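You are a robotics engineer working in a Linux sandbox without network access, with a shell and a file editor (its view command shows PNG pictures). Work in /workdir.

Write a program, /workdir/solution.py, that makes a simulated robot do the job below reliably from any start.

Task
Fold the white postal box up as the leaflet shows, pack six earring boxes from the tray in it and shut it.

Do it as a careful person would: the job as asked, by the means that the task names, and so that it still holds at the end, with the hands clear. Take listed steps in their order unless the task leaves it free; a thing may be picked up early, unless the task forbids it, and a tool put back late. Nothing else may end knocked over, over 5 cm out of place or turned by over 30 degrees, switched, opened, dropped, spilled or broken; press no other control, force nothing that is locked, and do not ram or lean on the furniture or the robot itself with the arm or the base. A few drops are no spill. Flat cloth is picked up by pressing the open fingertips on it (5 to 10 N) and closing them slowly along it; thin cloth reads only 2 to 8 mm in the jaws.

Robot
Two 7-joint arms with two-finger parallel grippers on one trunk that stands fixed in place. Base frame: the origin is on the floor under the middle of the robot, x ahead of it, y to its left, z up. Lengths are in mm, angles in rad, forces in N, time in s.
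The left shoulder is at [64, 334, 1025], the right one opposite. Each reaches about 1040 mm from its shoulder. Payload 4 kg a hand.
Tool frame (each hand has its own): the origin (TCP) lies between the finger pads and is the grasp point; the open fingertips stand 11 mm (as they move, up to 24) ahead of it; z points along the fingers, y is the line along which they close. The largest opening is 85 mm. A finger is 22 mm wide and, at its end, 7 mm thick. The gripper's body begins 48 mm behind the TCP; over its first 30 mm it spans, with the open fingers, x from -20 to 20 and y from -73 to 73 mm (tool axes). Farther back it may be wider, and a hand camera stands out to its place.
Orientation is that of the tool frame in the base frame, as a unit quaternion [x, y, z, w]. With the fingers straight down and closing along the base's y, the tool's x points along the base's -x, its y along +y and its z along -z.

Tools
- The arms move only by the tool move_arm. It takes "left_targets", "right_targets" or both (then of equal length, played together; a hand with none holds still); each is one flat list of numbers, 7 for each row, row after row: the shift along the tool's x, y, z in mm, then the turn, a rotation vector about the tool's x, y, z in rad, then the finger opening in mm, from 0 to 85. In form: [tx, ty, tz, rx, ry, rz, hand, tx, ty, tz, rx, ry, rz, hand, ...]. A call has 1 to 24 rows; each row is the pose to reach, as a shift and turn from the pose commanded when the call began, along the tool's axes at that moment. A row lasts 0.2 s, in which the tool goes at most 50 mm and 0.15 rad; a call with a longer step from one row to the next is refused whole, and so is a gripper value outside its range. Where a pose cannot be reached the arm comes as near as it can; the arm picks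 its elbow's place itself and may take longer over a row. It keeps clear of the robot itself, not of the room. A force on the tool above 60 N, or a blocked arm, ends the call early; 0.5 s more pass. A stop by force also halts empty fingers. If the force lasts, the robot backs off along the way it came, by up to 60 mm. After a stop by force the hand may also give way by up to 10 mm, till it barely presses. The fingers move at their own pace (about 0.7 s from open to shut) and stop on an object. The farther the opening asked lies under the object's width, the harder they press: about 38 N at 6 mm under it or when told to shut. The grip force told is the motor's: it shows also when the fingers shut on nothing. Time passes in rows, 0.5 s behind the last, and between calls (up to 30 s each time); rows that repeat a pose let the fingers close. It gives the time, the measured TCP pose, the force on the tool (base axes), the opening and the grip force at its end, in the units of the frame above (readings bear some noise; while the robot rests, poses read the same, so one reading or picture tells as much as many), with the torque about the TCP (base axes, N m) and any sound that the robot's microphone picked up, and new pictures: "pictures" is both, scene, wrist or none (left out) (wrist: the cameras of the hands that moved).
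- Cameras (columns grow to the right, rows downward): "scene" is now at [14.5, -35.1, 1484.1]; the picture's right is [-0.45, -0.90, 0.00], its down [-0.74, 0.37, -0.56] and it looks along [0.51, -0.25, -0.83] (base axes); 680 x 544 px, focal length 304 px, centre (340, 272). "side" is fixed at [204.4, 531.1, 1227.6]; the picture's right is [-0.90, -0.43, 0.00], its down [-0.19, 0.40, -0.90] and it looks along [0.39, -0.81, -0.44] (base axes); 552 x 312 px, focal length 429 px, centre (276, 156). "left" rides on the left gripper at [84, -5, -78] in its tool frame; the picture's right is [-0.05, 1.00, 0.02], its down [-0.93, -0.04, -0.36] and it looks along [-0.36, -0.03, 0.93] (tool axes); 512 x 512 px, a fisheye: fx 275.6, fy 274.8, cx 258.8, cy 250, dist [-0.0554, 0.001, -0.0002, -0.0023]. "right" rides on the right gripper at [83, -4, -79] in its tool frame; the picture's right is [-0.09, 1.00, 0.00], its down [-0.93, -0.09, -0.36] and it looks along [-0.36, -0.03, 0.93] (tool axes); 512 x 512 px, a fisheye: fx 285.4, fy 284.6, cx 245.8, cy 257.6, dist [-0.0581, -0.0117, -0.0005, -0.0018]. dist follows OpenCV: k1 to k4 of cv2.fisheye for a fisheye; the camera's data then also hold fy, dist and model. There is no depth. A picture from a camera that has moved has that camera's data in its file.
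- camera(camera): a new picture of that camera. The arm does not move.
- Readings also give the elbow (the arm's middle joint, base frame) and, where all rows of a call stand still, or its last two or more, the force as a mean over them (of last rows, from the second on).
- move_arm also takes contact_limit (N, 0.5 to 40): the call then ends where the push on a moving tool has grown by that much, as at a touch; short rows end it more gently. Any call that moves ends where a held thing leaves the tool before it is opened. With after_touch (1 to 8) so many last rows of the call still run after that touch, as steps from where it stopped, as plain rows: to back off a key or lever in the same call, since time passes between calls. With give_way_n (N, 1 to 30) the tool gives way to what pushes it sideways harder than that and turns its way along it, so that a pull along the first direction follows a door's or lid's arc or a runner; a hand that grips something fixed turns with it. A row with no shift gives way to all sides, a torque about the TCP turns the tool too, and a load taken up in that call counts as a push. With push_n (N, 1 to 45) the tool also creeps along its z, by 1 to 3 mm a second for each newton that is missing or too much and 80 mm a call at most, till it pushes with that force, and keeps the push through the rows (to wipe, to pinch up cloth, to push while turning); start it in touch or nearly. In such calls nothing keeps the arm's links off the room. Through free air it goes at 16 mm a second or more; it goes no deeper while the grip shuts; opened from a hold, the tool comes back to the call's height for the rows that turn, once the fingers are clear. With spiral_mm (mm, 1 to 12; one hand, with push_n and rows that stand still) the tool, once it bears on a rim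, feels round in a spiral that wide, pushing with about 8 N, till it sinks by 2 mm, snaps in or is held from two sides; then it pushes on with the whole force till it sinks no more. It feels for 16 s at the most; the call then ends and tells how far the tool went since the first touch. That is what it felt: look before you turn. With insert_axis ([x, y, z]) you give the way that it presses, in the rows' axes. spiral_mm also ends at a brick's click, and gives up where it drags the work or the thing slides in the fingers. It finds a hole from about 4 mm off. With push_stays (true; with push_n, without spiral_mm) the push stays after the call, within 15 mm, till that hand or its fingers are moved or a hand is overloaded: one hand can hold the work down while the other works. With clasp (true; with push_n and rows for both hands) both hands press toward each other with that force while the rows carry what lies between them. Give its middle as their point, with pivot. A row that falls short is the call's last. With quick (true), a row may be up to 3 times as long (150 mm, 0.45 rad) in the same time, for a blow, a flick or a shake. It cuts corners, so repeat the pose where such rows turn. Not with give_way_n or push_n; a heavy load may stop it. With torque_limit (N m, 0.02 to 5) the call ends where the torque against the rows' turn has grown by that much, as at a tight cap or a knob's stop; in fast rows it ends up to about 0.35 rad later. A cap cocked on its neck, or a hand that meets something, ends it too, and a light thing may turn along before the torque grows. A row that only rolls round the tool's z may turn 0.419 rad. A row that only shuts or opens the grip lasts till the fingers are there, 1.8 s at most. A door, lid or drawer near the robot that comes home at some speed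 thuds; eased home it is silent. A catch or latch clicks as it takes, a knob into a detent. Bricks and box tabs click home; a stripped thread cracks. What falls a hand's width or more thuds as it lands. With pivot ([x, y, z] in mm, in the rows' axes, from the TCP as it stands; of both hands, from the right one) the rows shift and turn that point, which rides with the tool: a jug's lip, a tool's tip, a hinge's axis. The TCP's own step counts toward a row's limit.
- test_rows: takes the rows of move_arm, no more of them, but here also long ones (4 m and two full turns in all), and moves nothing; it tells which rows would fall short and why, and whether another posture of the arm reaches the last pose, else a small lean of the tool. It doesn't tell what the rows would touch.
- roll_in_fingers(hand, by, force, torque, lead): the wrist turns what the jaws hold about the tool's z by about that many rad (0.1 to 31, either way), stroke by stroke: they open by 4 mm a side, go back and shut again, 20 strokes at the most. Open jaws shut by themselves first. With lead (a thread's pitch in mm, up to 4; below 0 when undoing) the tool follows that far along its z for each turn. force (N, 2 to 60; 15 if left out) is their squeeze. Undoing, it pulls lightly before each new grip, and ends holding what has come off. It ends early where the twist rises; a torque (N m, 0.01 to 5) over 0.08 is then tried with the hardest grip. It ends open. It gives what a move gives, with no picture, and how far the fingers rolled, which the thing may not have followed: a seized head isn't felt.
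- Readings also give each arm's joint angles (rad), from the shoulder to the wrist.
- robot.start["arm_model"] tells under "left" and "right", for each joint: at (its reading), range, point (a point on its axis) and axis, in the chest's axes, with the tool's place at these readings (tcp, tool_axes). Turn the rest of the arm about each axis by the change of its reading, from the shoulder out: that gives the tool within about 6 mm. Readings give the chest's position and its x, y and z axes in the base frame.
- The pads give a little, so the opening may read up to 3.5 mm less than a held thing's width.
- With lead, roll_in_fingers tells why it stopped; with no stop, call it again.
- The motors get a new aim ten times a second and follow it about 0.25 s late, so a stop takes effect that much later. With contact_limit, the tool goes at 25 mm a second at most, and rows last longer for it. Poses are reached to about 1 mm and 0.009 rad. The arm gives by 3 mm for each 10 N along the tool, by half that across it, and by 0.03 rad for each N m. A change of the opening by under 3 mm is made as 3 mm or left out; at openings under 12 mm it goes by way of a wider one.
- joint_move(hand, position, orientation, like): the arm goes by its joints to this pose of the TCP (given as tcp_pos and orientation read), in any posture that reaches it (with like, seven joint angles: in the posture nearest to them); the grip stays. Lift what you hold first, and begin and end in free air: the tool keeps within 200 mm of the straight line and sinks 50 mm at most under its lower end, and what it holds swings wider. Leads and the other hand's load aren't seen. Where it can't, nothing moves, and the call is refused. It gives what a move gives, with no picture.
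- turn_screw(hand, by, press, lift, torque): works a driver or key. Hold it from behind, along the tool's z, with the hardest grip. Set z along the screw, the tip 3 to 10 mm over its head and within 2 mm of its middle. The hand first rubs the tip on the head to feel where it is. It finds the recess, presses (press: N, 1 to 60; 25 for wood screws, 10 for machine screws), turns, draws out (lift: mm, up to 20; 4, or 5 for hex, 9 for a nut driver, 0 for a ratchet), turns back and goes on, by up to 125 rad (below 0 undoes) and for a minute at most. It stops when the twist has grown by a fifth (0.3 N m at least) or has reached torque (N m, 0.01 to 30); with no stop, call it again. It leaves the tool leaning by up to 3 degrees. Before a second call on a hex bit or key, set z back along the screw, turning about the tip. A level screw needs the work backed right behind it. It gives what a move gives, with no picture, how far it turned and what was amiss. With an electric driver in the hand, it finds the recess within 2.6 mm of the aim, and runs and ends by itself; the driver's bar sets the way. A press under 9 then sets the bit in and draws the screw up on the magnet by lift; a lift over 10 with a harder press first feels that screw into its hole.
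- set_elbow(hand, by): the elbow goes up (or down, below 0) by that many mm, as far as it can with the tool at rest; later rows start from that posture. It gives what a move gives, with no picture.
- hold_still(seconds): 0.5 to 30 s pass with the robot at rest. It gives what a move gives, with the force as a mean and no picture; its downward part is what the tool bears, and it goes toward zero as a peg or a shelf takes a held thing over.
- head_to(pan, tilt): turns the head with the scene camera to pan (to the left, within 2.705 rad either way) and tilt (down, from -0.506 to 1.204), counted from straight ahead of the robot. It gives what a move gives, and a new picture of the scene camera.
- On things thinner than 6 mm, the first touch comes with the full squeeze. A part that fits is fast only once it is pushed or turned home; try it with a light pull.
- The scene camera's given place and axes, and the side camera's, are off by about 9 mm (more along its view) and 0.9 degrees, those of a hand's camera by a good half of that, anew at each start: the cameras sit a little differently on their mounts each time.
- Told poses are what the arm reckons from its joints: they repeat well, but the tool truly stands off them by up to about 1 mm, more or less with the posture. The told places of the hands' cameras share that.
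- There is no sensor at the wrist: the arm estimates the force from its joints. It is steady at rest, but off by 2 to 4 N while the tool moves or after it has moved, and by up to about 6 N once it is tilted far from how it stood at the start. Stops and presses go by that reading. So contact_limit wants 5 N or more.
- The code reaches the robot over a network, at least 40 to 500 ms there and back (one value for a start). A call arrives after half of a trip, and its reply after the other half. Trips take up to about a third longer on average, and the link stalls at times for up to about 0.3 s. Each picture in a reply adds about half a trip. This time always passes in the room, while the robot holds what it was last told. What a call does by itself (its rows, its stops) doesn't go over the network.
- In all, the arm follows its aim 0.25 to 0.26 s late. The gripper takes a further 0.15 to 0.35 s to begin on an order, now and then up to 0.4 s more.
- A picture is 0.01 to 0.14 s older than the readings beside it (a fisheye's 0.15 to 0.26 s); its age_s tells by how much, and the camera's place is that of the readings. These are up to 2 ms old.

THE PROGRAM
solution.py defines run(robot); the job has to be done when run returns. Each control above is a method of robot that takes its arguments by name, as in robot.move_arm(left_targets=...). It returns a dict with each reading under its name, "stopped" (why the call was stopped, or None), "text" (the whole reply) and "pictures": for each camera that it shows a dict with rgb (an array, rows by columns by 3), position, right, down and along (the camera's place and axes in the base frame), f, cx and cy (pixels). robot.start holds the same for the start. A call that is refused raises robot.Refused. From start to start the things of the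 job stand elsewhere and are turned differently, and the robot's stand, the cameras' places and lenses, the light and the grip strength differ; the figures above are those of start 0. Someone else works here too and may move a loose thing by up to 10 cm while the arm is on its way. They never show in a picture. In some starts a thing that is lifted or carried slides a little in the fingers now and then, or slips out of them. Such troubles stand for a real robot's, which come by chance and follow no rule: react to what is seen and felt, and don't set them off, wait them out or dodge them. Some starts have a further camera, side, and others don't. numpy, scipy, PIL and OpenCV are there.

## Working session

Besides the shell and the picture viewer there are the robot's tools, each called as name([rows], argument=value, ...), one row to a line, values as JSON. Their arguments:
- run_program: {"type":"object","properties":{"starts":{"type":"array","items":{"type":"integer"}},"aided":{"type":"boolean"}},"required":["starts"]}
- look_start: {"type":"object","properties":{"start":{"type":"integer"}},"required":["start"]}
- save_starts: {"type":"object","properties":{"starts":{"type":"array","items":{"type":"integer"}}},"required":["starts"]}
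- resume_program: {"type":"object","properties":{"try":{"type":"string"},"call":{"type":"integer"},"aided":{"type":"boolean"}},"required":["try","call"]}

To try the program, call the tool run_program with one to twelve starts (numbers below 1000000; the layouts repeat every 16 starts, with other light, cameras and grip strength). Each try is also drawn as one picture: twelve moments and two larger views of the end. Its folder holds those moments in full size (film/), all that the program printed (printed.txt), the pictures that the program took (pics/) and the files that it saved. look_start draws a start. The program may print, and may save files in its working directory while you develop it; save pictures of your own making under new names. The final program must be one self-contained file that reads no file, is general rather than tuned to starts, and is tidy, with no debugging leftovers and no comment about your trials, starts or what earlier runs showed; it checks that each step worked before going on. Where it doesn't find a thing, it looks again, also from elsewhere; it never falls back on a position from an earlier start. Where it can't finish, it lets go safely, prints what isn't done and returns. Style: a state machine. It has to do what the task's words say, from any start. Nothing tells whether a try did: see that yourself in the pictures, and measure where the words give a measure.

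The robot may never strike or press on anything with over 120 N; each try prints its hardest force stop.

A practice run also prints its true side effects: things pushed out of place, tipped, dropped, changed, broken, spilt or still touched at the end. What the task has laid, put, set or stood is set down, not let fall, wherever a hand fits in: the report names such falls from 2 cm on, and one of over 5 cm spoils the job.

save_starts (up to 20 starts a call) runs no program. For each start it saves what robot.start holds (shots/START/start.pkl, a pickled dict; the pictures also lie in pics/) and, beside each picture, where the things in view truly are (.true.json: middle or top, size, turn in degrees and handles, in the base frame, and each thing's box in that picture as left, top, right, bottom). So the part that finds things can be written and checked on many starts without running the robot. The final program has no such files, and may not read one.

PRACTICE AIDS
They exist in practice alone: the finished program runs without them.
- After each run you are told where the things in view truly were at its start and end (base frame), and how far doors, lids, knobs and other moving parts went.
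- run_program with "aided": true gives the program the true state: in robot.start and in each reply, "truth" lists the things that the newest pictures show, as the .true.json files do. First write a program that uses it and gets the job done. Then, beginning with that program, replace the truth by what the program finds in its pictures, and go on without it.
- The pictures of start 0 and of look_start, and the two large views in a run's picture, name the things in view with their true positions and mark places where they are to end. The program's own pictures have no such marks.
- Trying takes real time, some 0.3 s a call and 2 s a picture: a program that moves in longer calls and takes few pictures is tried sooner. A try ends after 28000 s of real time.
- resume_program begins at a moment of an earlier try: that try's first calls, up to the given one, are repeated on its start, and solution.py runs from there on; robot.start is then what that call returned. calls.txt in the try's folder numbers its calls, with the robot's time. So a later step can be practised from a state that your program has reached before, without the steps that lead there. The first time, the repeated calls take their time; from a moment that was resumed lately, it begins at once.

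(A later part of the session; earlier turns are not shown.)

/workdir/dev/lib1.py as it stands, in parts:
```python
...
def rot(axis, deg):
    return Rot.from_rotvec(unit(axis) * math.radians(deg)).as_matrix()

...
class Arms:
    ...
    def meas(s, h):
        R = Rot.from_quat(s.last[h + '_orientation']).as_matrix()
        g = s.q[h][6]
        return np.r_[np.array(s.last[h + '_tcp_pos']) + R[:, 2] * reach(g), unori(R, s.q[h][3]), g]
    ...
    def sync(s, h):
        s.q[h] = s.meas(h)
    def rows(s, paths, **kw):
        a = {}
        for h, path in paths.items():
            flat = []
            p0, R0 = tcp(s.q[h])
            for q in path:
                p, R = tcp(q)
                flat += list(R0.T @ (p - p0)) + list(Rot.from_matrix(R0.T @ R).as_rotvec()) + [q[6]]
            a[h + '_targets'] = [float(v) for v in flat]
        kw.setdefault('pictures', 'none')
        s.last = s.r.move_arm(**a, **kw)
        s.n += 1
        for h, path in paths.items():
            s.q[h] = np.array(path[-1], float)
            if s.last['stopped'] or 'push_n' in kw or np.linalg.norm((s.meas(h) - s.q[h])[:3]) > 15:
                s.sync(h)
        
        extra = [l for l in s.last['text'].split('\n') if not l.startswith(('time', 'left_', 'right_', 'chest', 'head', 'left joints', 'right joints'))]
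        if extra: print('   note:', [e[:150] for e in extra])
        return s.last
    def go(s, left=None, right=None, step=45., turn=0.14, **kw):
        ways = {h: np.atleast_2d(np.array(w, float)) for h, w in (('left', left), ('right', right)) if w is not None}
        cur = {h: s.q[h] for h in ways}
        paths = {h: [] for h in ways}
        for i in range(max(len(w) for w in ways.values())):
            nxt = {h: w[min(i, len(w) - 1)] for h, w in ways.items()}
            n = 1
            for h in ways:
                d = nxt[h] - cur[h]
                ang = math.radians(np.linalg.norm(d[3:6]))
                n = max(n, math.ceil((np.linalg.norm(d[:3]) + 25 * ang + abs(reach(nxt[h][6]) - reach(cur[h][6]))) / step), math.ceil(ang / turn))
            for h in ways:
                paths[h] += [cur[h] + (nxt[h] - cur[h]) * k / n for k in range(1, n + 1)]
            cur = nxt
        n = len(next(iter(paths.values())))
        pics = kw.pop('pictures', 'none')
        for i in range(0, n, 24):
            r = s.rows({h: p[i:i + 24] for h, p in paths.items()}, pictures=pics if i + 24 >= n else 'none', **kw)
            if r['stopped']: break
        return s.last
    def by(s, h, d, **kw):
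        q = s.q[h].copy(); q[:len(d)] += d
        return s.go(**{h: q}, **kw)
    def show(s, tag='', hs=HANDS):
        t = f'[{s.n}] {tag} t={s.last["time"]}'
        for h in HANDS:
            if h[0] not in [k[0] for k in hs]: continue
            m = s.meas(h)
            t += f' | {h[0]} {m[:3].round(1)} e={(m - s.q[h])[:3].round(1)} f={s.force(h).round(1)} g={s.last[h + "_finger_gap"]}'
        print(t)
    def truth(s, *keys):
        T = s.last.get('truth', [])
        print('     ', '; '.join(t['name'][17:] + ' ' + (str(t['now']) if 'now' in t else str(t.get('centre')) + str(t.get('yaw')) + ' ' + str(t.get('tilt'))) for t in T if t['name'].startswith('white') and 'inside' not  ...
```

View /tmp/m.png

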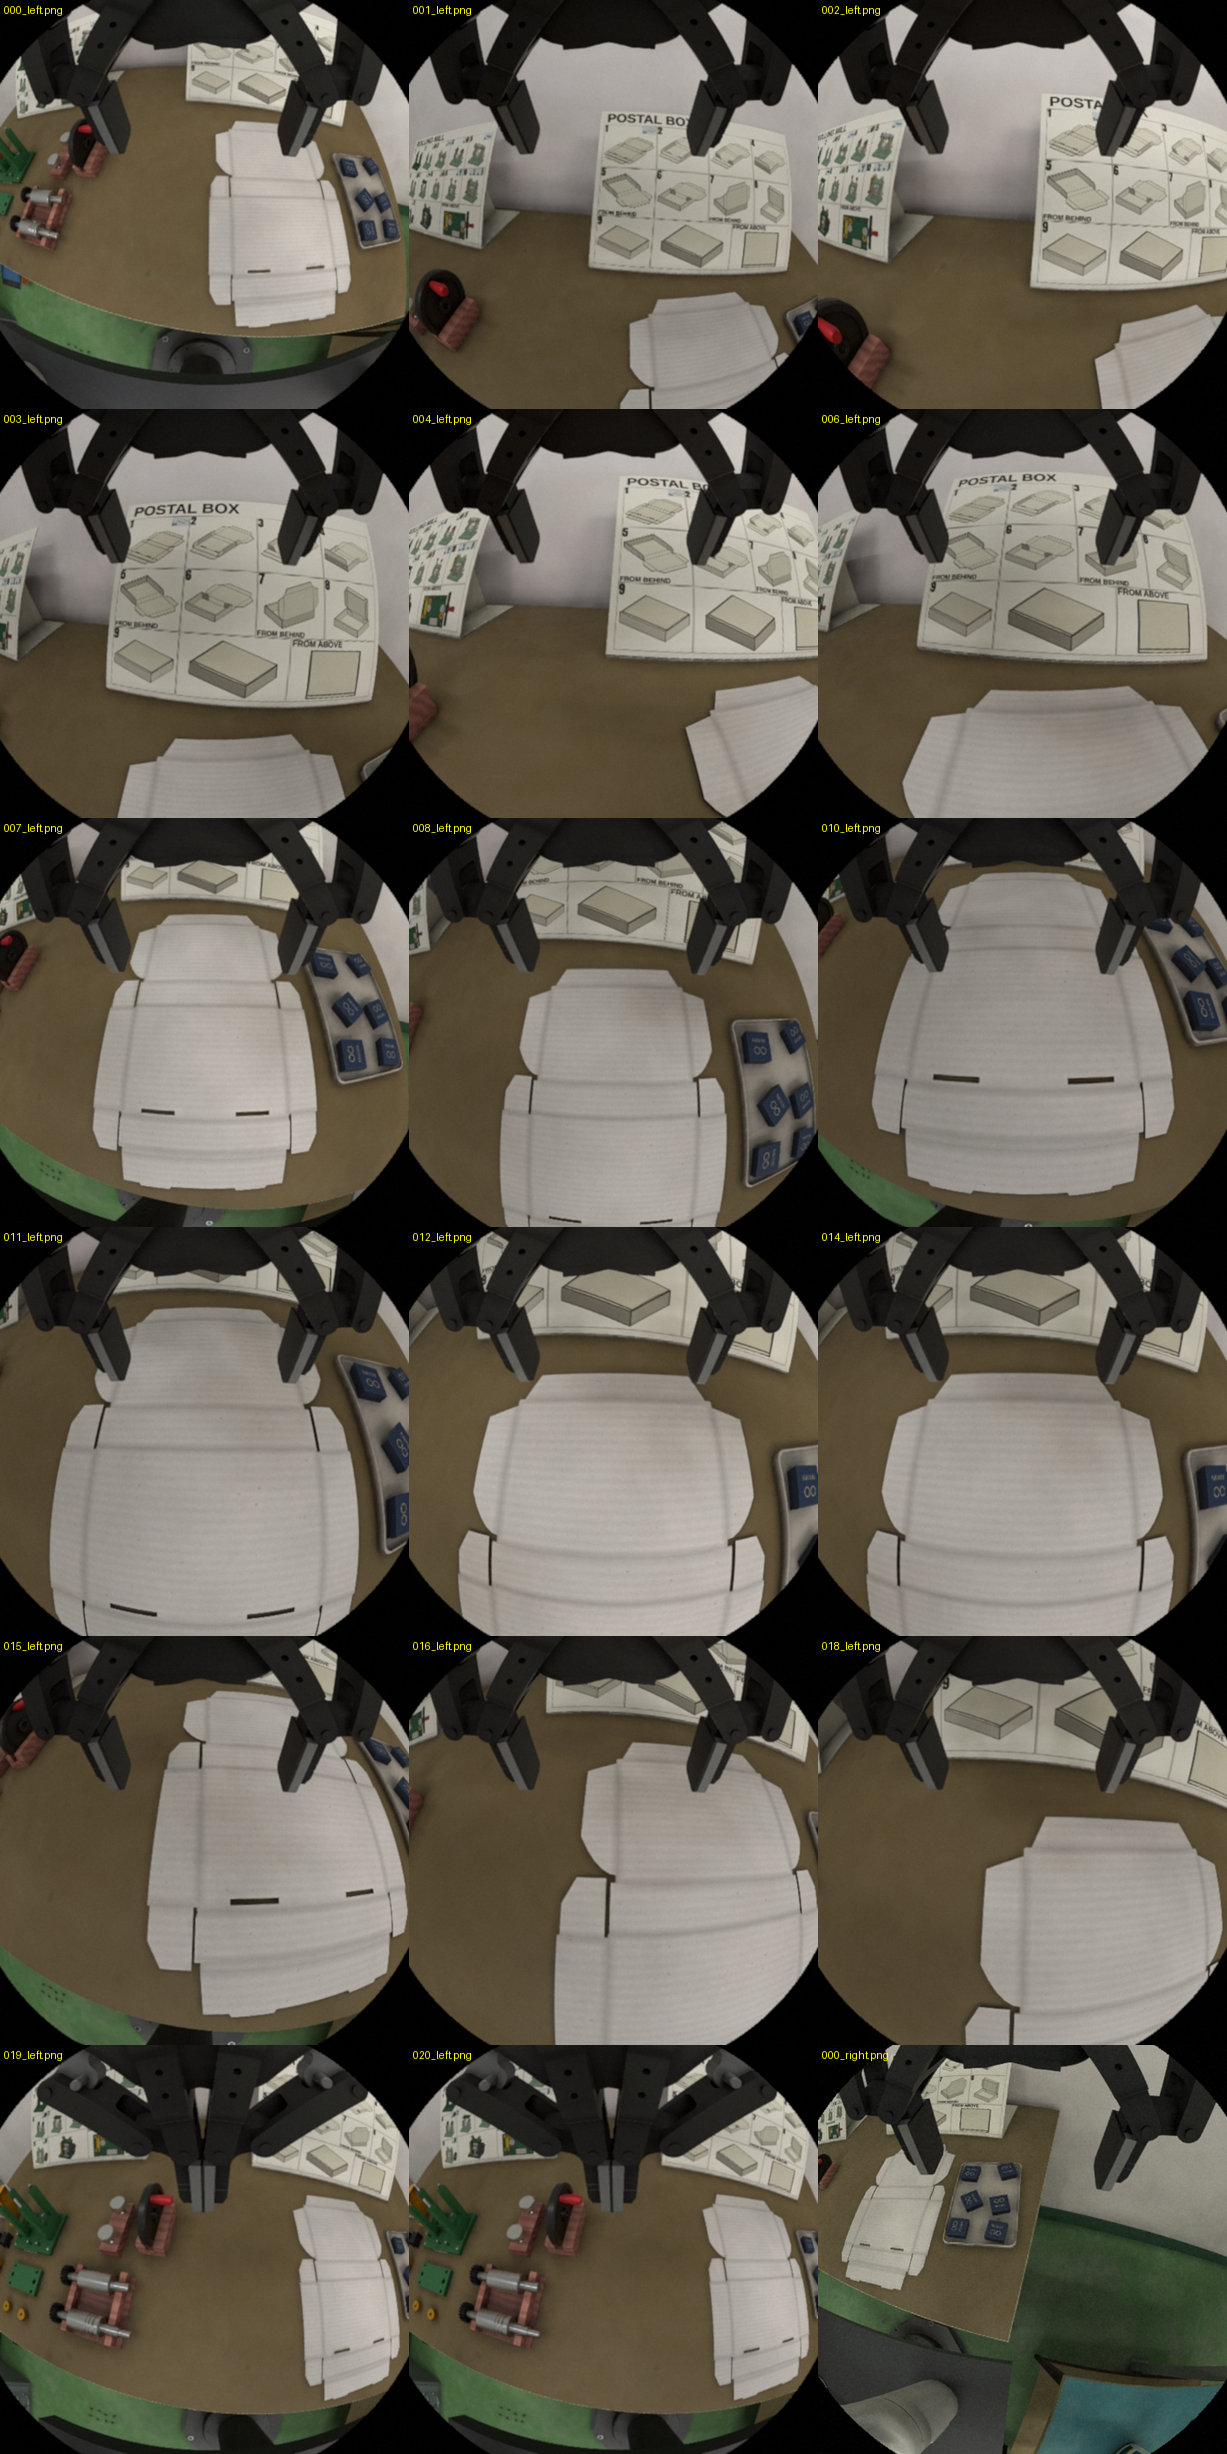

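```bash
cd /workdir/dev; python - <<'E'
s=open('lib1.py').read()
s=s.replace("""        for i in range(0, n, 24):
            r = s.rows({h: p[i:i + 24] for h, p in paths.items()}, pictures=pics if i + 24 >= n else 'none', **kw)
            if r['stopped']: break
        return s.last
""","""        i = 0
        while i < n:
            r = s.rows({h: p[i:i + 24] for h, p in paths.items()}, pictures=pics if i + 24 >= n else 'none', **kw)
            if not r['stopped']:
                i += 24
            elif 'left the tool' in r['stopped']:
                h = next(iter(paths))
                i += 1 + int(np.argmin([np.linalg.norm(q[:6] - s.q[h][:6]) for q in paths[h][i:i + 24]]))
            else:
                break
        return s.last
""")
s=s.replace("""    def truth(s, *keys):""","""    def box(s):
        t = [t for t in s.last['truth'] if t['name'] == 'white postal box'][0]
        return t['centre'][0], t['centre'][1], t['foot_top_z'][0], t['yaw'] + 90
    def truth(s, *keys):""")
open('lib1.py','w').write(s)
E
cat > e4.py <<'E'
def run(robot):
    A = Arms(robot)
    cx, cy, z0 = 412, -138, 737
    A.go(left=[420, 260, 1000, -180, 0, 0, 85], right=[cx+40, cy, 900, -90, 0, 0, 85])
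    A.go(right=[cx + 40, cy, z0 + 12, -90, 0, 0, 85])
    A.by('right', [0, 0, -30], contact_limit=6); A.show('touch', 'r')
    for n in (6, 12):
        A.go(right=[A.q['right']] * 3, push_n=n); A.show('press', 'r'); A.truth()
        A.by('right', [0, 60, 0], step=10, push_n=n); A.show('drag', 'r'); A.truth()
    A.by('right', [-30, 0, 0], step=10, push_n=12); A.show('drag', 'r'); A.truth()
    for n in (4, 12, 25):
        A.go(right=[A.q['right']] * 3, push_n=n)
        A.by('right', [0, 0, 0, 20], step=10, turn=0.04, push_n=n); A.show('turn', 'r'); A.truth(); print(A.last['right_ft_torque'], A.q['right'])
        A.by('right', [0, 0, 0, -20], step=10, turn=0.04, push_n=n); A.show('turn', 'r'); A.truth(); print(A.last['right_ft_torque'], A.q['right'])
    A.by('right', [0, 0, 100], pictures='both'); A.show(); A.truth()
E
cat lib1.py e4.py > ../solution.py; cat last.sh
```

```text
#!/bin/bash
cd /workdir/runs; d=$(ls -d [0-9]* | tail -1); echo $d; grep -v "force on the tool changed" $d/printed.txt | cut -c1-${1:-190}
```

run_program(starts=[1], aided=true)

```text
start 1: the program ran to its end; ended at 40 s after 21 calls; force stops 0; side effects: none; picture: runs/011_start1/film.png
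truly, at the start (base frame, mm): white postal box middle [412.0, -138.0, 739.0], turned -90.0 degrees; earring box middle [409.0, -324.0, 749.0], turned -1.0 degrees; white postal box inside top [414.0, -138.0, 740.0], turned -90.0 degrees; earring box middle [477.0, -338.0, 749.0], turned 33.0 degrees; earring box middle [410.0, -404.0, 749.0], turned 84.0 degrees; earring box middle [473.0, -401.0, 749.0], turned -71.0 degrees; earring box middle [570.0, -402.0, 749.0], turned -66.0 degrees; earring box middle [556.0, -318.0, 749.0], turned 87.0 degrees; white postal box left side middle [412.0, -28.0, 739.0], turned to 0.0 degrees (shut 90.0, open 0.0); white postal box left front ear middle [323.0, -29.0, 739.0], turned to 0.0 degrees (shut 90.0, open 0.0); white postal box left back ear middle [499.0, -28.0, 739.0], turned to 0.0 degrees (shut 90.0, open 0.0); white postal box front wall middle [325.0, -139.0, 739.0], turned to -0.0 degrees (shut 90.0, open 0.0); white postal box wall top middle [303.0, -139.0, 739.0], turned to -0.0 degrees (shut 90.0, open 0.0); white postal box inner wall middle [281.0, -139.0, 739.0], turned to 0.0 degrees (shut 90.0, open 0.0); white postal box back wall middle [500.0, -138.0, 739.0], turned to -0.0 degrees (shut 90.0, open 0.0); white postal box left lid wing middle [585.0, -37.0, 739.0], turned to 0.0 degrees (shut 90.0, open 0.0)
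truly, at the end (base frame, mm): white postal box middle [412.0, -138.0, 739.0], turned -90.0 degrees; earring box middle [409.0, -324.0, 749.0], turned -1.0 degrees; white postal box inside top [413.0, -138.0, 740.0], turned -90.0 degrees; earring box middle [477.0, -338.0, 749.0], turned 33.0 degrees; earring box middle [410.0, -404.0, 749.0], turned 84.0 degrees; earring box middle [473.0, -401.0, 749.0], turned -71.0 degrees; earring box middle [570.0, -402.0, 749.0], turned -66.0 degrees; earring box middle [556.0, -318.0, 749.0], turned 87.0 degrees; white postal box left side middle [411.0, -28.0, 739.0], turned to -0.0 degrees (shut 90.0, open 0.0); white postal box left back ear middle [498.0, -28.0, 739.0], turned to 0.1 degrees (shut 90.0, open 0.0); white postal box left front ear middle [323.0, -29.0, 739.0], turned to 0.2 degrees (shut 90.0, open 0.0); white postal box back wall middle [499.0, -138.0, 739.0], turned to -0.0 degrees (shut 90.0, open 0.0); white postal box front wall middle [324.0, -139.0, 739.0], turned to 0.0 degrees (shut 90.0, open 0.0); white postal box left lid wing middle [584.0, -36.0, 739.0], turned to 0.0 degrees (shut 90.0, open 0.0); white postal box wall top middle [302.0, -139.0, 739.0], turned to -0.0 degrees (shut 90.0, open 0.0); white postal box inner wall middle [281.0, -139.0, 739.0], turned to -0.0 degrees (shut 90.0, open 0.0)
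truly, parts that move: white postal box left side turns from 90 (shut) to 0 (open) degrees: 0 at the start, -0.1 to 0 on the way, -0 at the end; white postal box left front ear turns from 90 (shut) to 0 (open) degrees: 0 at the start, 0 to 0.2 on the way, 0.2 at the end; white postal box left back ear turns from 90 (shut) to 0 (open) degrees: 0 at the start, 0 to 0.1 on the way, 0.1 at the end; white postal box front wall turns from 90 (shut) to 0 (open) degrees: -0 at the start, -0 to -0 on the way, 0 at the end; white postal box wall top turns from 90 (shut) to 0 (open) degrees: -0 at the start, -0 to -0 on the way, -0 at the end; white postal box inner wall turns from 90 (shut) to 0 (open) degrees: 0 at the start, 0 to 0 on the way, -0 at the end; white postal box back wall turns from 90 (shut) to 0 (open) degrees: -0 at the start, -0 to -0 on the way, -0 at the end; white postal box left lid wing turns from 90 (shut) to 0 (open) degrees: 0 at the start, 0 to 0 on the way, 0 at the end
   note: ["stopped in row 1 (right hand): the force on the tool changed by as much as was asked; the commanded pose now lies on the row's line, as far along as t"]
[3] touch t=7.7 | r [ 452.2 -137.7  739.6] e=[0. 0. 0.] f=[-0.4  0.   0.5] g=85.1
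[4] press t=9.1 | r [ 452.2 -137.7  739.5] e=[0. 0. 0.] f=[-1.3 -0.9  6.5] g=85.7
       [413.0, -138.0, 739.0]-90.0 0
[5] drag t=11.0 | r [452.7 -79.3 739.7] e=[0. 0. 0.] f=[-0.7 -2.5  6.1] g=85.7
       [413.0, -138.0, 739.0]-90.0 0
[6] press t=12.3 | r [452.7 -79.2 739.5] e=[0. 0. 0.] f=[-1.7 -3.1 11.7] g=85.7
       [413.0, -138.0, 739.0]-90.0 0
[7] drag t=14.3 | r [453.6 -20.7 737.4] e=[0. 0. 0.] f=[ 0.8 -7.8 10. ] g=88.0
       [412.0, -138.0, 739.0]-90.0 0
   note: ['stopped in row 3 (right hand): the held thing left the tool; the commanded pose is now the measured one']
[9] drag t=16.7 | r [427.8 -20.3 739. ] e=[0. 0. 0.] f=[5.8 1.  8.2] g=86.8
       [412.0, -138.0, 739.0]-90.0 0
   note: ['stopped in row 3 (right hand): the held thing left the tool; the commanded pose is now the measured one']
[12] turn t=21.9 | r [424.9 -19.8 739.9] e=[0. 0. 0.] f=[0.8 1.1 3.2] g=85.7
       [412.0, -138.0, 739.0]-90.0 0
[-0.12, 0.28, 0.13] [424.86 -19.79 739.89 -70.21  -0.32  -0.06  85.  ]
[13] turn t=24.4 | r [424.5 -21.3 739.8] e=[0. 0. 0.] f=[ 0.3 -1.4  2.5] g=85.1
       [412.0, -138.0, 739.0]-90.0 0
[-0.04, 0.2, 0.22] [424.55 -21.35 739.79 -90.16  -0.24   0.24  85.  ]
[15] turn t=28.3 | r [425.6 -18.  738.2] e=[0. 0. 0.] f=[-0.1  1.6 11. ] g=87.1
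       [412.0, -138.0, 739.0]-90.0 0
[0.01, 0.27, -0.1] [425.55 -17.97 738.19 -70.72  -0.8   -0.14  85.  ]
[16] turn t=30.9 | r [426.  -19.  737.9] e=[0. 0. 0.] f=[ 1.4 -0.3 11.4] g=87.1
       [412.0, -138.0, 739.0]-90.0 0
[-0.03, 0.02, 0.16] [426.   -18.98 737.89 -89.68  -1.05  -0.08  85.  ]
[18] turn t=34.8 | r [424.  -13.2 735.8] e=[0. 0. 0.] f=[-3.5  4.9 23.6] g=88.0
       [412.0, -138.0, 739.0]-90.0 0
[-0.16, 0.52, -0.44] [424.02 -13.25 735.79 -70.88  -0.61  -0.27  85.  ]
[19] turn t=37.3 | r [426.5 -18.6 734.2] e=[0. 0. 0.] f=[-1.2 -2.4 22.3] g=88.0
       [412.0, -138.0, 739.0]-90.0 0
[-0.16, 0.51, 0.4] [426.54 -18.58 734.19 -89.43  -0.73  -0.08  85.  ]
   note: ['stopped in row 3 (right hand): the held thing left the tool; the commanded pose is now the measured one']
[21]  t=39.8 | l [419.4 259.9 999.9] e=[-0.6 -0.1 -0.1] f=[-0.2 -0.7 -0.2] g=85.1 | r [426.7 -18.8 834.4] e=[ 0.2 -0.2  0.2] f=[0.4 0.6 1.5] g=85.1
       [412.0, -138.0, 739.0]-90.0 0
```

```bash
cd /workdir/dev; cat > e4.py <<'E'
def run(robot):
    A = Arms(robot)
    cx, cy, z0 = 412, -138, 737
    A.go(left=[420, 300, 1000, -180, 0, 0, 85], right=[cx+40, cy, 900, -90, 0, 0, 0])
    for lean, gap, n in (((0, 0), 0, 6), ((0, 0), 0, 20), ((0, -20), 0, 10), ((20, 0), 0, 10), ((0, 0), 30, 20)):
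        cx, cy, _, _ = A.box()
        A.go(right=[cx + 50, cy - 20, z0 + 14, -90, *lean, gap])
        A.by('right', [0, 0, -30], contact_limit=6)
        A.go(right=[A.q['right']] * 3, push_n=n); A.show(f'press {lean} {gap} {n}', 'r')
        A.by('right', [0, 30, 0], step=5, push_n=n); A.show('drag', 'r'); A.truth()
        A.by('right', [0, 0, 20]); A.show('up', 'r')
    cx, cy, _, _ = A.box()
    A.go(right=[cx + 50, cy - 128.5 - 11 - 4, z0 + 40, -90, 0, 0, 85])
    A.by('right', [0, 0, -50], contact_limit=6); A.show('table', 'r')
    A.by('right', [0, 0, 0.8]); A.show('table', 'r')
    A.by('right', [0, 60, 0], step=10); A.show('push', 'r'); A.truth()
    A.by('right', [0, 60, 0], step=20); A.show('push', 'r'); A.truth()
    A.by('right', [0, 0, 100], pictures='both'); A.show(); A.truth()
E
cat lib1.py e4.py > ../solution.py
```

```text
(no output)
```

run_program(starts=[1], aided=true)

```text
start 1: the program ran to its end; ended at 52 s after 33 calls; force stops 0; side effects: none; picture: runs/012_start1/film.png
truly, at the start (base frame, mm): white postal box middle [412.0, -138.0, 739.0], turned -90.0 degrees; earring box middle [409.0, -324.0, 749.0], turned -1.0 degrees; white postal box inside top [414.0, -138.0, 740.0], turned -90.0 degrees; earring box middle [477.0, -338.0, 749.0], turned 33.0 degrees; earring box middle [410.0, -404.0, 749.0], turned 84.0 degrees; earring box middle [473.0, -401.0, 749.0], turned -71.0 degrees; earring box middle [570.0, -402.0, 749.0], turned -66.0 degrees; earring box middle [556.0, -318.0, 749.0], turned 87.0 degrees; white postal box left side middle [412.0, -28.0, 739.0], turned to 0.0 degrees (shut 90.0, open 0.0); white postal box left front ear middle [323.0, -29.0, 739.0], turned to 0.0 degrees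 (shut 90.0, open 0.0); white postal box left back ear middle [499.0, -28.0, 739.0], turned to 0.0 degrees (shut 90.0, open 0.0); white postal box front wall middle [325.0, -139.0, 739.0], turned to -0.0 degrees (shut 90.0, open 0.0); white postal box wall top middle [303.0, -139.0, 739.0], turned to -0.0 degrees (shut 90.0, open 0.0); white postal box inner wall middle [281.0, -139.0, 739.0], turned to 0.0 degrees (shut 90.0, open 0.0); white postal box back wall middle [500.0, -138.0, 739.0], turned to -0.0 degrees (shut 90.0, open 0.0); white postal box left lid wing middle [585.0, -37.0, 739.0], turned to 0.0 degrees (shut 90.0, open 0.0)
truly, at the end (base frame, mm): white postal box middle [413.0, -136.0, 739.0], turned -90.0 degrees; earring box middle [409.0, -324.0, 749.0], turned -1.0 degrees; white postal box inside top [414.0, -136.0, 740.0], turned -90.0 degrees; earring box middle [477.0, -338.0, 749.0], turned 33.0 degrees; earring box middle [410.0, -404.0, 749.0], turned 84.0 degrees; earring box middle [473.0, -401.0, 749.0], turned -71.0 degrees; earring box middle [570.0, -402.0, 749.0], turned -66.0 degrees; earring box middle [556.0, -318.0, 749.0], turned 87.0 degrees; white postal box back wall middle [501.0, -135.0, 739.0], turned to 0.0 degrees (shut 90.0, open 0.0); white postal box right back ear middle [500.0, -245.0, 739.0], turned to -0.0 degrees (shut 90.0, open 0.0); white postal box right side middle [414.0, -246.0, 739.0], turned to -0.1 degrees (shut 90.0, open 0.0); white postal box lid middle [583.0, -134.0, 739.0], turned to -0.0 degrees (shut 90.0, open 0.0); white postal box left back ear middle [499.0, -25.0, 739.0], turned to 0.0 degrees (shut 90.0, open 0.0); white postal box front wall middle [325.0, -136.0, 739.0], turned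 to 0.0 degrees (shut 90.0, open 0.0); white postal box left side middle [412.0, -25.0, 739.0], turned to 0.0 degrees (shut 90.0, open 0.0); white postal box right lid wing middle [586.0, -235.0, 739.0], turned to 0.0 degrees (shut 90.0, open 0.0)
truly, parts that move: white postal box left side turns from 90 (shut) to 0 (open) degrees: 0 at the start, 0 to 0 on the way, 0 at the end; white postal box left front ear turns from 90 (shut) to 0 (open) degrees: 0 at the start, 0 to 0 on the way, 0 at the end; white postal box left back ear turns from 90 (shut) to 0 (open) degrees: 0 at the start, 0 to 0 on the way, 0 at the end; white postal box front wall turns from 90 (shut) to 0 (open) degrees: -0 at the start, -0 to -0 on the way, 0 at the end; white postal box wall top turns from 90 (shut) to 0 (open) degrees: -0 at the start, -0 to -0 on the way, -0 at the end; white postal box inner wall turns from 90 (shut) to 0 (open) degrees: 0 at the start, 0 to 0 on the way, 0 at the end; white postal box back wall turns from 90 (shut) to 0 (open) degrees: -0 at the start, -0 to -0 on the way, 0 at the end; white postal box left lid wing turns from 90 (shut) to 0 (open) degrees: 0 at the start, 0 to 0 on the way, 0 at the end
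0.0
[10] drag t=18.3 | r [ 464.1 -131.1  739.6] e=[0. 0. 0.] f=[-0.2 -9.4 19.4] g=0.0
       [413.0, -138.0, 739.0]-90.0 0
[11] up t=19.2 | r [ 460.8 -126.1  751.4] e=[-3.3  5.  -8.2] f=[ 0.3 -0.1  0.1] g=0.0
   note: ["stopped in row 1 (right hand): the force on the tool changed by as much as was asked; the commanded pose now lies on the row's line, as far along as t"]
[14] press (0, -20) 0 10 t=23.2 | r [ 460.1 -152.   743.1] e=[0. 0. 0.] f=[-1.9 -3.   9.9] g=0.0
[15] drag t=25.1 | r [ 461.2 -123.8  743.5] e=[0. 0. 0.] f=[ 1.5 -3.2  4.9] g=0.0
       [413.0, -138.0, 739.0]-90.0 0
[16] up t=26.1 | r [ 460.2 -122.6  761.8] e=[-1.   1.2 -1.7] f=[ 1.7  0.2 -0.3] g=0.0
   note: ["stopped in row 1 (right hand): the force on the tool changed by as much as was asked; the commanded pose now lies on the row's line, as far along as t"]
[19] press (20, 0) 0 10 t=30.7 | r [ 462.1 -157.2  740.1] e=[0. 0. 0.] f=[ 1.2 -2.1 10.2] g=0.0
[20] drag t=32.7 | r [ 462.2 -129.6  740.4] e=[0. 0. 0.] f=[ 1.9 -5.1  9. ] g=0.0
       [413.0, -137.0, 739.0]-90.0 0
[21] up t=33.8 | r [ 460.3 -126.6  756. ] e=[-2.   3.  -4.4] f=[0.2 1.4 0. ] g=0.0
   note: ["stopped in row 1 (right hand): the force on the tool changed by as much as was asked; the commanded pose now lies on the row's line, as far along as t"]
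[24] press (0, 0) 30 20 t=37.9 | r [ 461.8 -154.7  739.4] e=[0. 0. 0.] f=[-3.  -3.  20.4] g=31.1
   note: ['stopped in row 4 (right hand): the held thing left the tool; the commanded pose is now the measured one']
[26] drag t=41.1 | r [ 465.  -130.5  739.4] e=[0. 0. 0.] f=[-1.4 -8.  17.4] g=30.8
       [413.0, -136.0, 739.0]-90.0 0
[27] up t=42.1 | r [ 462.1 -124.9  751.6] e=[-2.9  5.5 -7.8] f=[-0.4  0.3  0.8] g=30.1
   note: ["stopped in row 2 (right hand): the force on the tool changed by as much as was asked; the commanded pose now lies on the row's line, as far along as t"]
[29] table t=45.9 | r [ 460.2 -274.   739.8] e=[0. 0. 0.] f=[ 1.1 -0.2  2.5] g=85.1
[30] table t=46.9 | r [ 459.8 -274.   740.7] e=[-0.5  0.   0.1] f=[1.  0.2 1.5] g=85.1
[31] push t=48.8 | r [ 460.4 -214.   740.1] e=[ 0.1 -0.  -0.5] f=[ 0.  -0.3  1.5] g=85.1
       [413.0, -136.0, 739.0]-90.0 0
[32] push t=50.3 | r [ 459.8 -153.8  740.5] e=[-0.5  0.2 -0.1] f=[-0.3 -0.1  1.7] g=85.1
       [413.0, -136.0, 739.0]-90.0 0
[33]  t=51.8 | l [420.2 299.2 999.8] e=[ 0.2 -0.8 -0.2] f=[ 1.8 -1.4  0.5] g=85.1 | r [ 459.6 -154.4  841.4] e=[-0.6 -0.4  0.8] f=[-0.1  1.3  1. ] g=85.1
       [413.0, -136.0, 739.0]-90.0 0
```

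```bash
cd /workdir/dev; cat > lib2.py <<'E'
def rad(a): return math.radians(a)
def sin(a): return math.sin(math.radians(a))
def cos(a): return math.cos(math.radians(a))
OTHER = {'left': 'right', 'right': 'left'}

class W:
    def __init__(s, robot):
        s.r, s.A = robot, Arms(robot)
        s.z = None
    def locate(s):
        s.x, s.y, z, s.yaw = s.A.box()
        if s.z is None: s.z = z + 0.5
    def P(s, h, u, v, w, az, lu=0, lv=0, gap=0):
        R = rot(Z, s.yaw)[:2, :2]
        p = np.array([s.x, s.y]) + R @ [u, v]
        mid = math.degrees(math.atan2(p[1] - (334 if h == 'left' else -334), p[0] - 64))
        a = az + s.yaw
        a += 360 * round((mid - a) / 360)
        return np.r_[p, s.z + w, a, R @ [lu, lv], gap]
    def go(s, h, way, **kw):
        return s.A.go(**{h: way}, **kw)
    def exact(s, h, q):
        s.go(h, q)
        if np.linalg.norm((s.A.meas(h) - q)[:3]) > 0.7:
            s.A.sync(h); s.go(h, q)
    def rise(s, h, w=130):
        q = s.A.q[h].copy(); q[2] = max(q[2], s.z + w)
        s.go(h, q); s.A.sync(h)
    def to(s, h, q, w=130):
        a, b = s.A.q[h].copy(), np.array(q)
        a[2] = max(a[2], s.z + w); b[2] = max(b[2], s.z + w)
        s.go(h, [a, b]); s.A.sync(h); s.exact(h, q)
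    def park(s, h, az=None):
        q = s.A.q[h].copy(); sg = 1 if h == 'left' else -1
        s.rise(h)
        s.go(h, [s.x, s.y + sg * 230, s.z + 200, q[3] if az is None else az, 0, 0, q[6]]); s.A.sync(h)
    def hold(s, h, u, v, az, lean=15, n=35):
        s.to(h, s.P(h, u, v, 3 + 11 * sin(lean) + 6, az, lean * cos(az), lean * sin(az)))
        s.A.by(h, [0, 0, -20], contact_limit=6)
        s.go(h, [s.A.q[h]] * 5, push_n=n, push_stays=True)
    def log(s, tag, h, pic=None):
        if pic: s.A.last = {**s.A.last, **s.r.camera(camera=pic)}
        s.A.show(tag, h[0]); s.A.truth()
    def flap_pose(s, h, hinge, out, gap=50):
        def F(d, w):
            return s.P(h, hinge[0] + (d + 11) * cos(out), hinge[1] + (d + 11) * sin(out), w, out, 0, 0, gap)
        def P(a, r, pre=0, up=0):
            return F(r * cos(a) + 1.5 * sin(a) - pre, 1.5 + r * sin(a) - 1.5 * cos(a) + up)
        return F, P
    def lift(s, h, hinge, out, L, gap=50, pre=10):
        F, P = s.flap_pose(h, hinge, out, gap)
        s.to(h, F(L + 5, 7))
        s.A.by(h, [0, 0, -20], contact_limit=6)
        s.z = s.A.meas(h)[2]
        s.go(h, [P(0, L, 0), P(0, L, pre)], step=4); s.log('edge', h)
        s.go(h, [P(a, L, pre * cos(a) * 0.9, -6 * sin(a)) for a in (10, 20, 30, 45, 60)], step=4); s.log('lift', h)
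        return F, P
    def side(s, h, sg, top=130, wait=30):
        s.hold(OTHER[h], 0, -40 * sg, -90 * sg)
        F, P = s.lift(h, (0, 91.5 * sg), 90 * sg, 37)
        s.go(h, [P(75, 37, 2, -8), P(90, 28, 2)] + [P(a, 28, 2) for a in (105, 120, top)], step=5); s.log('top', h)
        s.A.last = s.r.hold_still(seconds=wait)
        s.go(h, [P(105, 28), P(90, 28), P(90, 28, -25)], step=10); s.log('rest', h)
    def ear(s, h, su, sv, top=160, side=80):
        """su: -1 front, +1 back; sv: +1 left"""
        def P(a, r=32, back=0):
            along = np.array([su * cos(a), -sv * sin(a)]); n = np.array([su * sin(a), sv * cos(a)])
            w = 14
            hv = 91.5 + ((w if a > 90 else 30) - 1.5) * cos(side) / sin(side)
            corner = np.array([7 * np.tanh(4 * n[0]), 11 * np.tanh(4 * n[1])])
            p = np.array([66 * su, sv * hv]) + r * along + (1.5 + back) * n + corner
            return s.P(h, p[0], p[1], w, 90 * sv)
        s.to(h, P(0, back=10), w=70)
        s.go(h, [P(a) for a in range(0, top + 1, 10)], step=10); s.log('ear top', h)
        s.go(h, [P(a, back=3) for a in range(top - 20, 50, -20)], step=20); s.log('ear rest', h)
        s.rise(h, 70)
    def carry(s, h, sg, x, y, yaw):
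        az = 0
        s.to(h, s.P(h, 0, sg * 94, 12, az, gap=40), w=70)
        s.go(h, s.P(h, 0, sg * 91.5, 12, az, gap=0), step=100)
        s.go(h, [s.A.q[h]] * 4); s.log('pinched', h)
        s.x, s.y, s.yaw = x, y, yaw
        s.go(h, s.P(h, 0, sg * 91.5, 12, az, gap=0), step=15, turn=0.06); s.log('carried', h)
        s.go(h, [s.P(h, 0, sg * 91.5, 12, az, gap=40)] * 4); s.rise(h, 70); s.log('let go', h)
E
cat > e5.py <<'E'
def run(robot):
    w = W(robot); A = w.A
    w.locate()
    A.go(left=[420, 150, 1000, 90, 0, 0, 50], right=[420, -350, 1000, -90, 0, 0, 0])
    w.side('left', 1)
    w.park('right')
    w.carry('left', 1, 400, 0, 0)
    w.park('left', 90); w.locate()
    w.side('right', -1)
    w.ear('right', -1, -1)
    w.park('right'); w.park('left')
    w.locate()
    w.hold('right', 30, -40, -90)
    w.ear('left', -1, 1)
    w.park('right'); w.park('left')
    A.by('left', [0, 0, 0], pictures='both'); A.truth()
E
cat lib1.py lib2.py e5.py > ../solution.py
```

```text
(no output)
```

run_program(starts=[1], aided=true)

```text
start 1: the program ran to its end; ended at 190 s after 67 calls; force stops 0; side effects: none; picture: runs/013_start1/film.png
truly, at the start (base frame, mm): white postal box middle [412.0, -138.0, 739.0], turned -90.0 degrees; earring box middle [409.0, -324.0, 749.0], turned -1.0 degrees; white postal box inside top [414.0, -138.0, 740.0], turned -90.0 degrees; earring box middle [477.0, -338.0, 749.0], turned 33.0 degrees; earring box middle [410.0, -404.0, 749.0], turned 84.0 degrees; earring box middle [473.0, -401.0, 749.0], turned -71.0 degrees; earring box middle [570.0, -402.0, 749.0], turned -66.0 degrees; earring box middle [556.0, -318.0, 749.0], turned 87.0 degrees; white postal box left side middle [412.0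, -28.0, 739.0], turned to 0.0 degrees (shut 90.0, open 0.0); white postal box left front ear middle [323.0, -29.0, 739.0], turned to 0.0 degrees (shut 90.0, open 0.0); white postal box left back ear middle [499.0, -28.0, 739.0], turned to 0.0 degrees (shut 90.0, open 0.0); white postal box front wall middle [325.0, -139.0, 739.0], turned to -0.0 degrees (shut 90.0, open 0.0); white postal box wall top middle [303.0, -139.0, 739.0], turned to -0.0 degrees (shut 90.0, open 0.0); white postal box inner wall middle [281.0, -139.0, 739.0], turned to 0.0 degrees (shut 90.0, open 0.0); white postal box back wall middle [500.0, -138.0, 739.0], turned to -0.0 degrees (shut 90.0, open 0.0); white postal box left lid wing middle [585.0, -37.0, 739.0], turned to 0.0 degrees (shut 90.0, open 0.0)
truly, at the end (base frame, mm): white postal box middle [403.0, 1.0, 739.0], turned -90.0 degrees; earring box middle [409.0, -324.0, 749.0], turned -1.0 degrees; white postal box inside top [405.0, 1.0, 740.0], turned -90.0 degrees; earring box middle [477.0, -338.0, 749.0], turned 33.0 degrees; earring box middle [410.0, -404.0, 749.0], turned 84.0 degrees; earring box middle [473.0, -401.0, 749.0], turned -71.0 degrees; earring box middle [570.0, -402.0, 749.0], turned -66.0 degrees; earring box middle [556.0, -318.0, 749.0], turned 87.0 degrees; grooved roller middle [392.0, 329.0, 765.0], turned -96.0 degrees; plain roller middle [462.0, 330.0, 765.0], turned -96.0 degrees; hand wheel middle [568.0, 224.0, 795.0], turned 84.0 degrees; white postal box left side middle [403.0, 99.0, 756.0], turned to 72.1 degrees (shut 90.0, open 0.0); white postal box right side middle [402.0, -96.0, 757.0], turned to 72.5 degrees (shut 90.0, open 0.0); pressure screw middle [540.0, 316.0, 766.0],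 turned -96.0 degrees; white postal box left front ear middle [333.0, 78.0, 763.0], turned to 79.0 degrees (shut 90.0, open 0.0); white postal box left back ear middle [490.0, 98.0, 756.0], turned to 0.0 degrees (shut 90.0, open 0.0)
truly, parts that move: white postal box left side turns from 90 (shut) to 0 (open) degrees: 0 at the start, 0 to 131.8 on the way, 72.1 at the end; white postal box left front ear turns from 90 (shut) to 0 (open) degrees: 0 at the start, 0 to 155.2 on the way, 79 at the end; white postal box left back ear turns from 90 (shut) to 0 (open) degrees: 0 at the start, 0 to 0 on the way, 0 at the end; white postal box front wall turns from 90 (shut) to 0 (open) degrees: -0 at the start, -0 to -0 on the way, 0 at the end; white postal box wall top turns from 90 (shut) to 0 (open) degrees: -0 at the start, -0 to -0 on the way, 0 at the end; white postal box inner wall turns from 90 (shut) to 0 (open) degrees: 0 at the start, 0 to 0 on the way, 0 at the end; white postal box back wall turns from 90 (shut) to 0 (open) degrees: -0 at the start, -0 to -0 on the way, 0 at the end; white postal box left lid wing turns from 90 (shut) to 0 (open) degrees: 0 at the start, 0 to 0 on the way, 0 at the end
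 0; left side 129.3
[15] rest t=62.6 | l [411.   -9.5 767.1] e=[-1.  -0.5  0. ] f=[ 0.9 -1.2 -0.3] g=50.0
       [414.0, -137.0, 739.0]-89.0 0; left side 78.3
[22] pinched t=75.5 | l [411.5 -45.3 748.8] e=[-0.5  1.2 -0.8] f=[-0.8 -0.4 -1. ] g=2.9
       [412.0, -136.0, 739.0]-90.0 0; left side 90.3
[23] carried t=78.2 | l [399.6  92.5 749.8] e=[-0.4  1.   0.2] f=[ 0.9 -1.1 -2.2] g=2.9
       [400.0, 2.0, 739.0]-90.0 0; left side 90.0
[25] let go t=80.9 | l [399.7  92.7 808.1] e=[0. 0. 0.] f=[ 0.3 -0.8 -1.4] g=40.0
       [400.0, 2.0, 739.0]-90.0 0; left side 78.3
   note: ["stopped in row 1 (left hand): the force on the tool changed by as much as was asked; the commanded pose now lies on the row's line, as far along as th"]
   note: ["stopped in row 1 (right hand): the force on the tool changed by as much as was asked; the commanded pose now lies on the row's line, as far along as t"]
[36] edge t=101.3 | r [ 400.3 -137.9  737.1] e=[  0.3 -10.4   0.4] f=[  3.  -15.7   2.5] g=50.8
       [401.0, 2.0, 739.0]-90.0 0; left side 78.3
[37] lift t=104.1 | r [ 400.2 -124.1  766.7] e=[ 0.2 -8.3  2.4] f=[  0.5 -12.8   9.7] g=50.8
       [401.0, 2.0, 739.0]-90.0 0; right side 52.9; left side 78.3
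[38] top t=106.6 | r [400.1 -84.2 761.4] e=[ 0.1 -2.6  0.8] f=[ 0.7 -3.4  2.1] g=49.7
       [401.0, 2.0, 739.0]-90.0 0; right side 129.5; left side 78.3
[39] rest t=139.4 | r [ 400.3 -127.3  766.6] e=[ 0.3 -0.3  0.4] f=[ 0.4 -0.7  1.2] g=49.7
       [402.0, 0.0, 739.0]-91.0 0; right side 78.3; left side 78.3
[43] ear top t=148.9 | r [357.2 -69.1 750.7] e=[-0.2 -0.8 -0. ] f=[-0.4  1.4  1. ] g=0.0
       [402.0, 0.0, 739.0]-91.0 0; right front ear 154.5; left side 78.3; right side 72.5
[44] ear rest t=150.8 | r [306.4 -80.1 750.9] e=[-0.7 -0.4  0.2] f=[0.  1.9 1.4] g=0.0
       [402.0, 0.0, 739.0]-91.0 0; right front ear 78.3; left side 78.3; right side 72.5
   note: ["stopped in row 1 (right hand): the force on the tool changed by as much as was asked; the commanded pose now lies on the row's line, as far along as t"]
[58] ear top t=177.3 | l [359.9  70.6 750.8] e=[-0.7 -0.5  0.1] f=[ 0.8 -2.  -2. ] g=0.0
       [403.0, 1.0, 739.0]-90.0 0; left front ear 155.2; left side 72.4; right side 72.5; right front ear 78.2
[59] ear rest t=179.2 | l [309.9  83.4 750.7] e=[-0.7  0.2 -0. ] f=[ 0.7 -1.2 -0.7] g=0.0
       [403.0, 1.0, 739.0]-90.0 0; left front ear 79.1; right side 72.5; left side 72.1
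       [403.0, 1.0, 739.0]-90.0 0; left side 72.1; right side 72.5; left front ear 79.0
```

```bash
cd /workdir/dev; ./last.sh 230
```

```text
013_start1
[12] edge t=24.7 | l [411.2   0.7 737.8] e=[-0.8  9.2  0.2] f=[ 0.1 14.6  3.5] g=50.0
       [413.0, -138.0, 739.0]-90.0 0
[13] lift t=27.4 | l [411.4 -11.9 766.2] e=[-0.6  8.3  1. ] f=[-1.2 11.5  5.8] g=50.4
       [413.0, -138.0, 739.0]-90.0 0; left side 50.0
[14] top t=30.0 | l [412.  -58.3 767.7] e=[-0.  -3.9  6.2] f=[ 1.2 -2.9  7.4] g=50.4
       [413.0, -138.0, 739.0]-90.0 0; left side 129.3
[15] rest t=62.6 | l [411.   -9.5 767.1] e=[-1.  -0.5  0. ] f=[ 0.9 -1.2 -0.3] g=50.0
       [414.0, -137.0, 739.0]-89.0 0; left side 78.3
[22] pinched t=75.5 | l [411.5 -45.3 748.8] e=[-0.5  1.2 -0.8] f=[-0.8 -0.4 -1. ] g=2.9
       [412.0, -136.0, 739.0]-90.0 0; left side 90.3
[23] carried t=78.2 | l [399.6  92.5 749.8] e=[-0.4  1.   0.2] f=[ 0.9 -1.1 -2.2] g=2.9
       [400.0, 2.0, 739.0]-90.0 0; left side 90.0
[25] let go t=80.9 | l [399.7  92.7 808.1] e=[0. 0. 0.] f=[ 0.3 -0.8 -1.4] g=40.0
       [400.0, 2.0, 739.0]-90.0 0; left side 78.3
[36] edge t=101.3 | r [ 400.3 -137.9  737.1] e=[  0.3 -10.4   0.4] f=[  3.  -15.7   2.5] g=50.8
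       [401.0, 2.0, 739.0]-90.0 0; left side 78.3
[37] lift t=104.1 | r [ 400.2 -124.1  766.7] e=[ 0.2 -8.3  2.4] f=[  0.5 -12.8   9.7] g=50.8
       [401.0, 2.0, 739.0]-90.0 0; right side 52.9; left side 78.3
[38] top t=106.6 | r [400.1 -84.2 761.4] e=[ 0.1 -2.6  0.8] f=[ 0.7 -3.4  2.1] g=49.7
       [401.0, 2.0, 739.0]-90.0 0; right side 129.5; left side 78.3
[39] rest t=139.4 | r [ 400.3 -127.3  766.6] e=[ 0.3 -0.3  0.4] f=[ 0.4 -0.7  1.2] g=49.7
       [402.0, 0.0, 739.0]-91.0 0; right side 78.3; left side 78.3
[43] ear top t=148.9 | r [357.2 -69.1 750.7] e=[-0.2 -0.8 -0. ] f=[-0.4  1.4  1. ] g=0.0
       [402.0, 0.0, 739.0]-91.0 0; right front ear 154.5; left side 78.3; right side 72.5
[44] ear rest t=150.8 | r [306.4 -80.1 750.9] e=[-0.7 -0.4  0.2] f=[0.  1.9 1.4] g=0.0
       [402.0, 0.0, 739.0]-91.0 0; right front ear 78.3; left side 78.3; right side 72.5
[58] ear top t=177.3 | l [359.9  70.6 750.8] e=[-0.7 -0.5  0.1] f=[ 0.8 -2.  -2. ] g=0.0
       [403.0, 1.0, 739.0]-90.0 0; left front ear 155.2; left side 72.4; right side 72.5; right front ear 78.2
[59] ear rest t=179.2 | l [309.9  83.4 750.7] e=[-0.7  0.2 -0. ] f=[ 0.7 -1.2 -0.7] g=0.0
       [403.0, 1.0, 739.0]-90.0 0; left front ear 79.1; right side 72.5; left side 72.1
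       [403.0, 1.0, 739.0]-90.0 0; left side 72.1; right side 72.5; left front ear 79.0
```

```bash
cd /workdir/dev; cat >> lib2.py <<'E'
    def roll_pose(s, h, out, az, hinge_u):
        """outer pad corner at (d_o, w_o), inner pad corner at (d_i, w_i); d outward"""
        def Q(o, i):
            o, i = np.array(o, float), np.array(i, float)
            gap = np.linalg.norm(i - o); tilt = math.degrees(math.atan2(i[1] - o[1], o[0] - i[0]))
            m = (o + i) / 2
            return s.P(h, hinge_u + m[0] * cos(out), 0, m[1], az, tilt * cos(out), 0, gap)
        return Q
    def front(s, h):
        s.hold(OTHER[h], 45, 0, 0)
        F, P = s.lift(h, (-69, 0), 180, 78.5, gap=40, pre=8)
        s.go(h, [P(75, 78.5, 2, -10), P(88, 62, 2)], step=6); s.log('top', h, 'side')
        s.go(h, [P(70, 78.5, 0, -20), P(45, 78.5, -15, -10)], step=10); s.log('rest', h)
    def roll(s, h):
        Q = s.roll_pose(h, 180, -90 if h == 'right' else 90, -69)
        def tilted(i, gap, tilt):
            return Q((i[0] + gap * cos(tilt), i[1] - gap * sin(tilt)), i)
        def R(a, tilt, r=24, press=0):
            top = np.array([-6 * sin(a / 2), 38.5 + 6 * cos(a / 2)])
            i = top + r * np.array([-sin(a), cos(a)]) + (1.5 - press) * np.array([cos(a), sin(a)])
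            gap = (1.5 - i[0]) / cos(tilt)
            return tilted(i, gap, tilt)
        s.to(h, tilted((70, 48), 40, 50), w=100); s.log('pre', h, 'side')
        s.go(h, [tilted((40, 58), 40, 50), tilted((5, 62), 40, 50)], step=8); s.log('up', h, 'side')
        for a, t in ((30, 50), (60, 50), (90, 35), (120, 20), (150, 8), (170, 0), (180, 0)):
            q = R(a, t) if a > 30 else tilted((-10, 62), 40, 50)
            s.go(h, q, step=5); s.go(h, [q] * 2); s.log(f'roll {a}', h, 'side')
        q[6] = 0
        s.go(h, [q] * 5); s.log('shut', h, 'side')
        q[6] = 30
        s.go(h, [q] * 5); s.log('open', h, 'side')
        s.rise(h, 90); s.log('up', h, 'side')
E
cat > e5.py <<'E'
def run(robot):
    w = W(robot); A = w.A
    w.locate()
    w.front('right')
    w.roll('right')
    A.by('right', [0, 0, 0], pictures='both'); A.truth()
E
cat lib1.py lib2.py e5.py > ../solution.py; sed -i 's/grep -v "force on the tool changed"/grep -v "force on the tool changed"/' last.sh; python - <<'E'
s=open('/workdir/dev/lib1.py').read()
s=s.replace("        if extra: print(","        extra = [e for e in extra if 'changed by as much' not in e]\n        if extra: print(")
open('/workdir/dev/lib1.py','w').write(s)
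E
cat lib1.py lib2.py e5.py > ../solution.py
```

```text
(no output)
```

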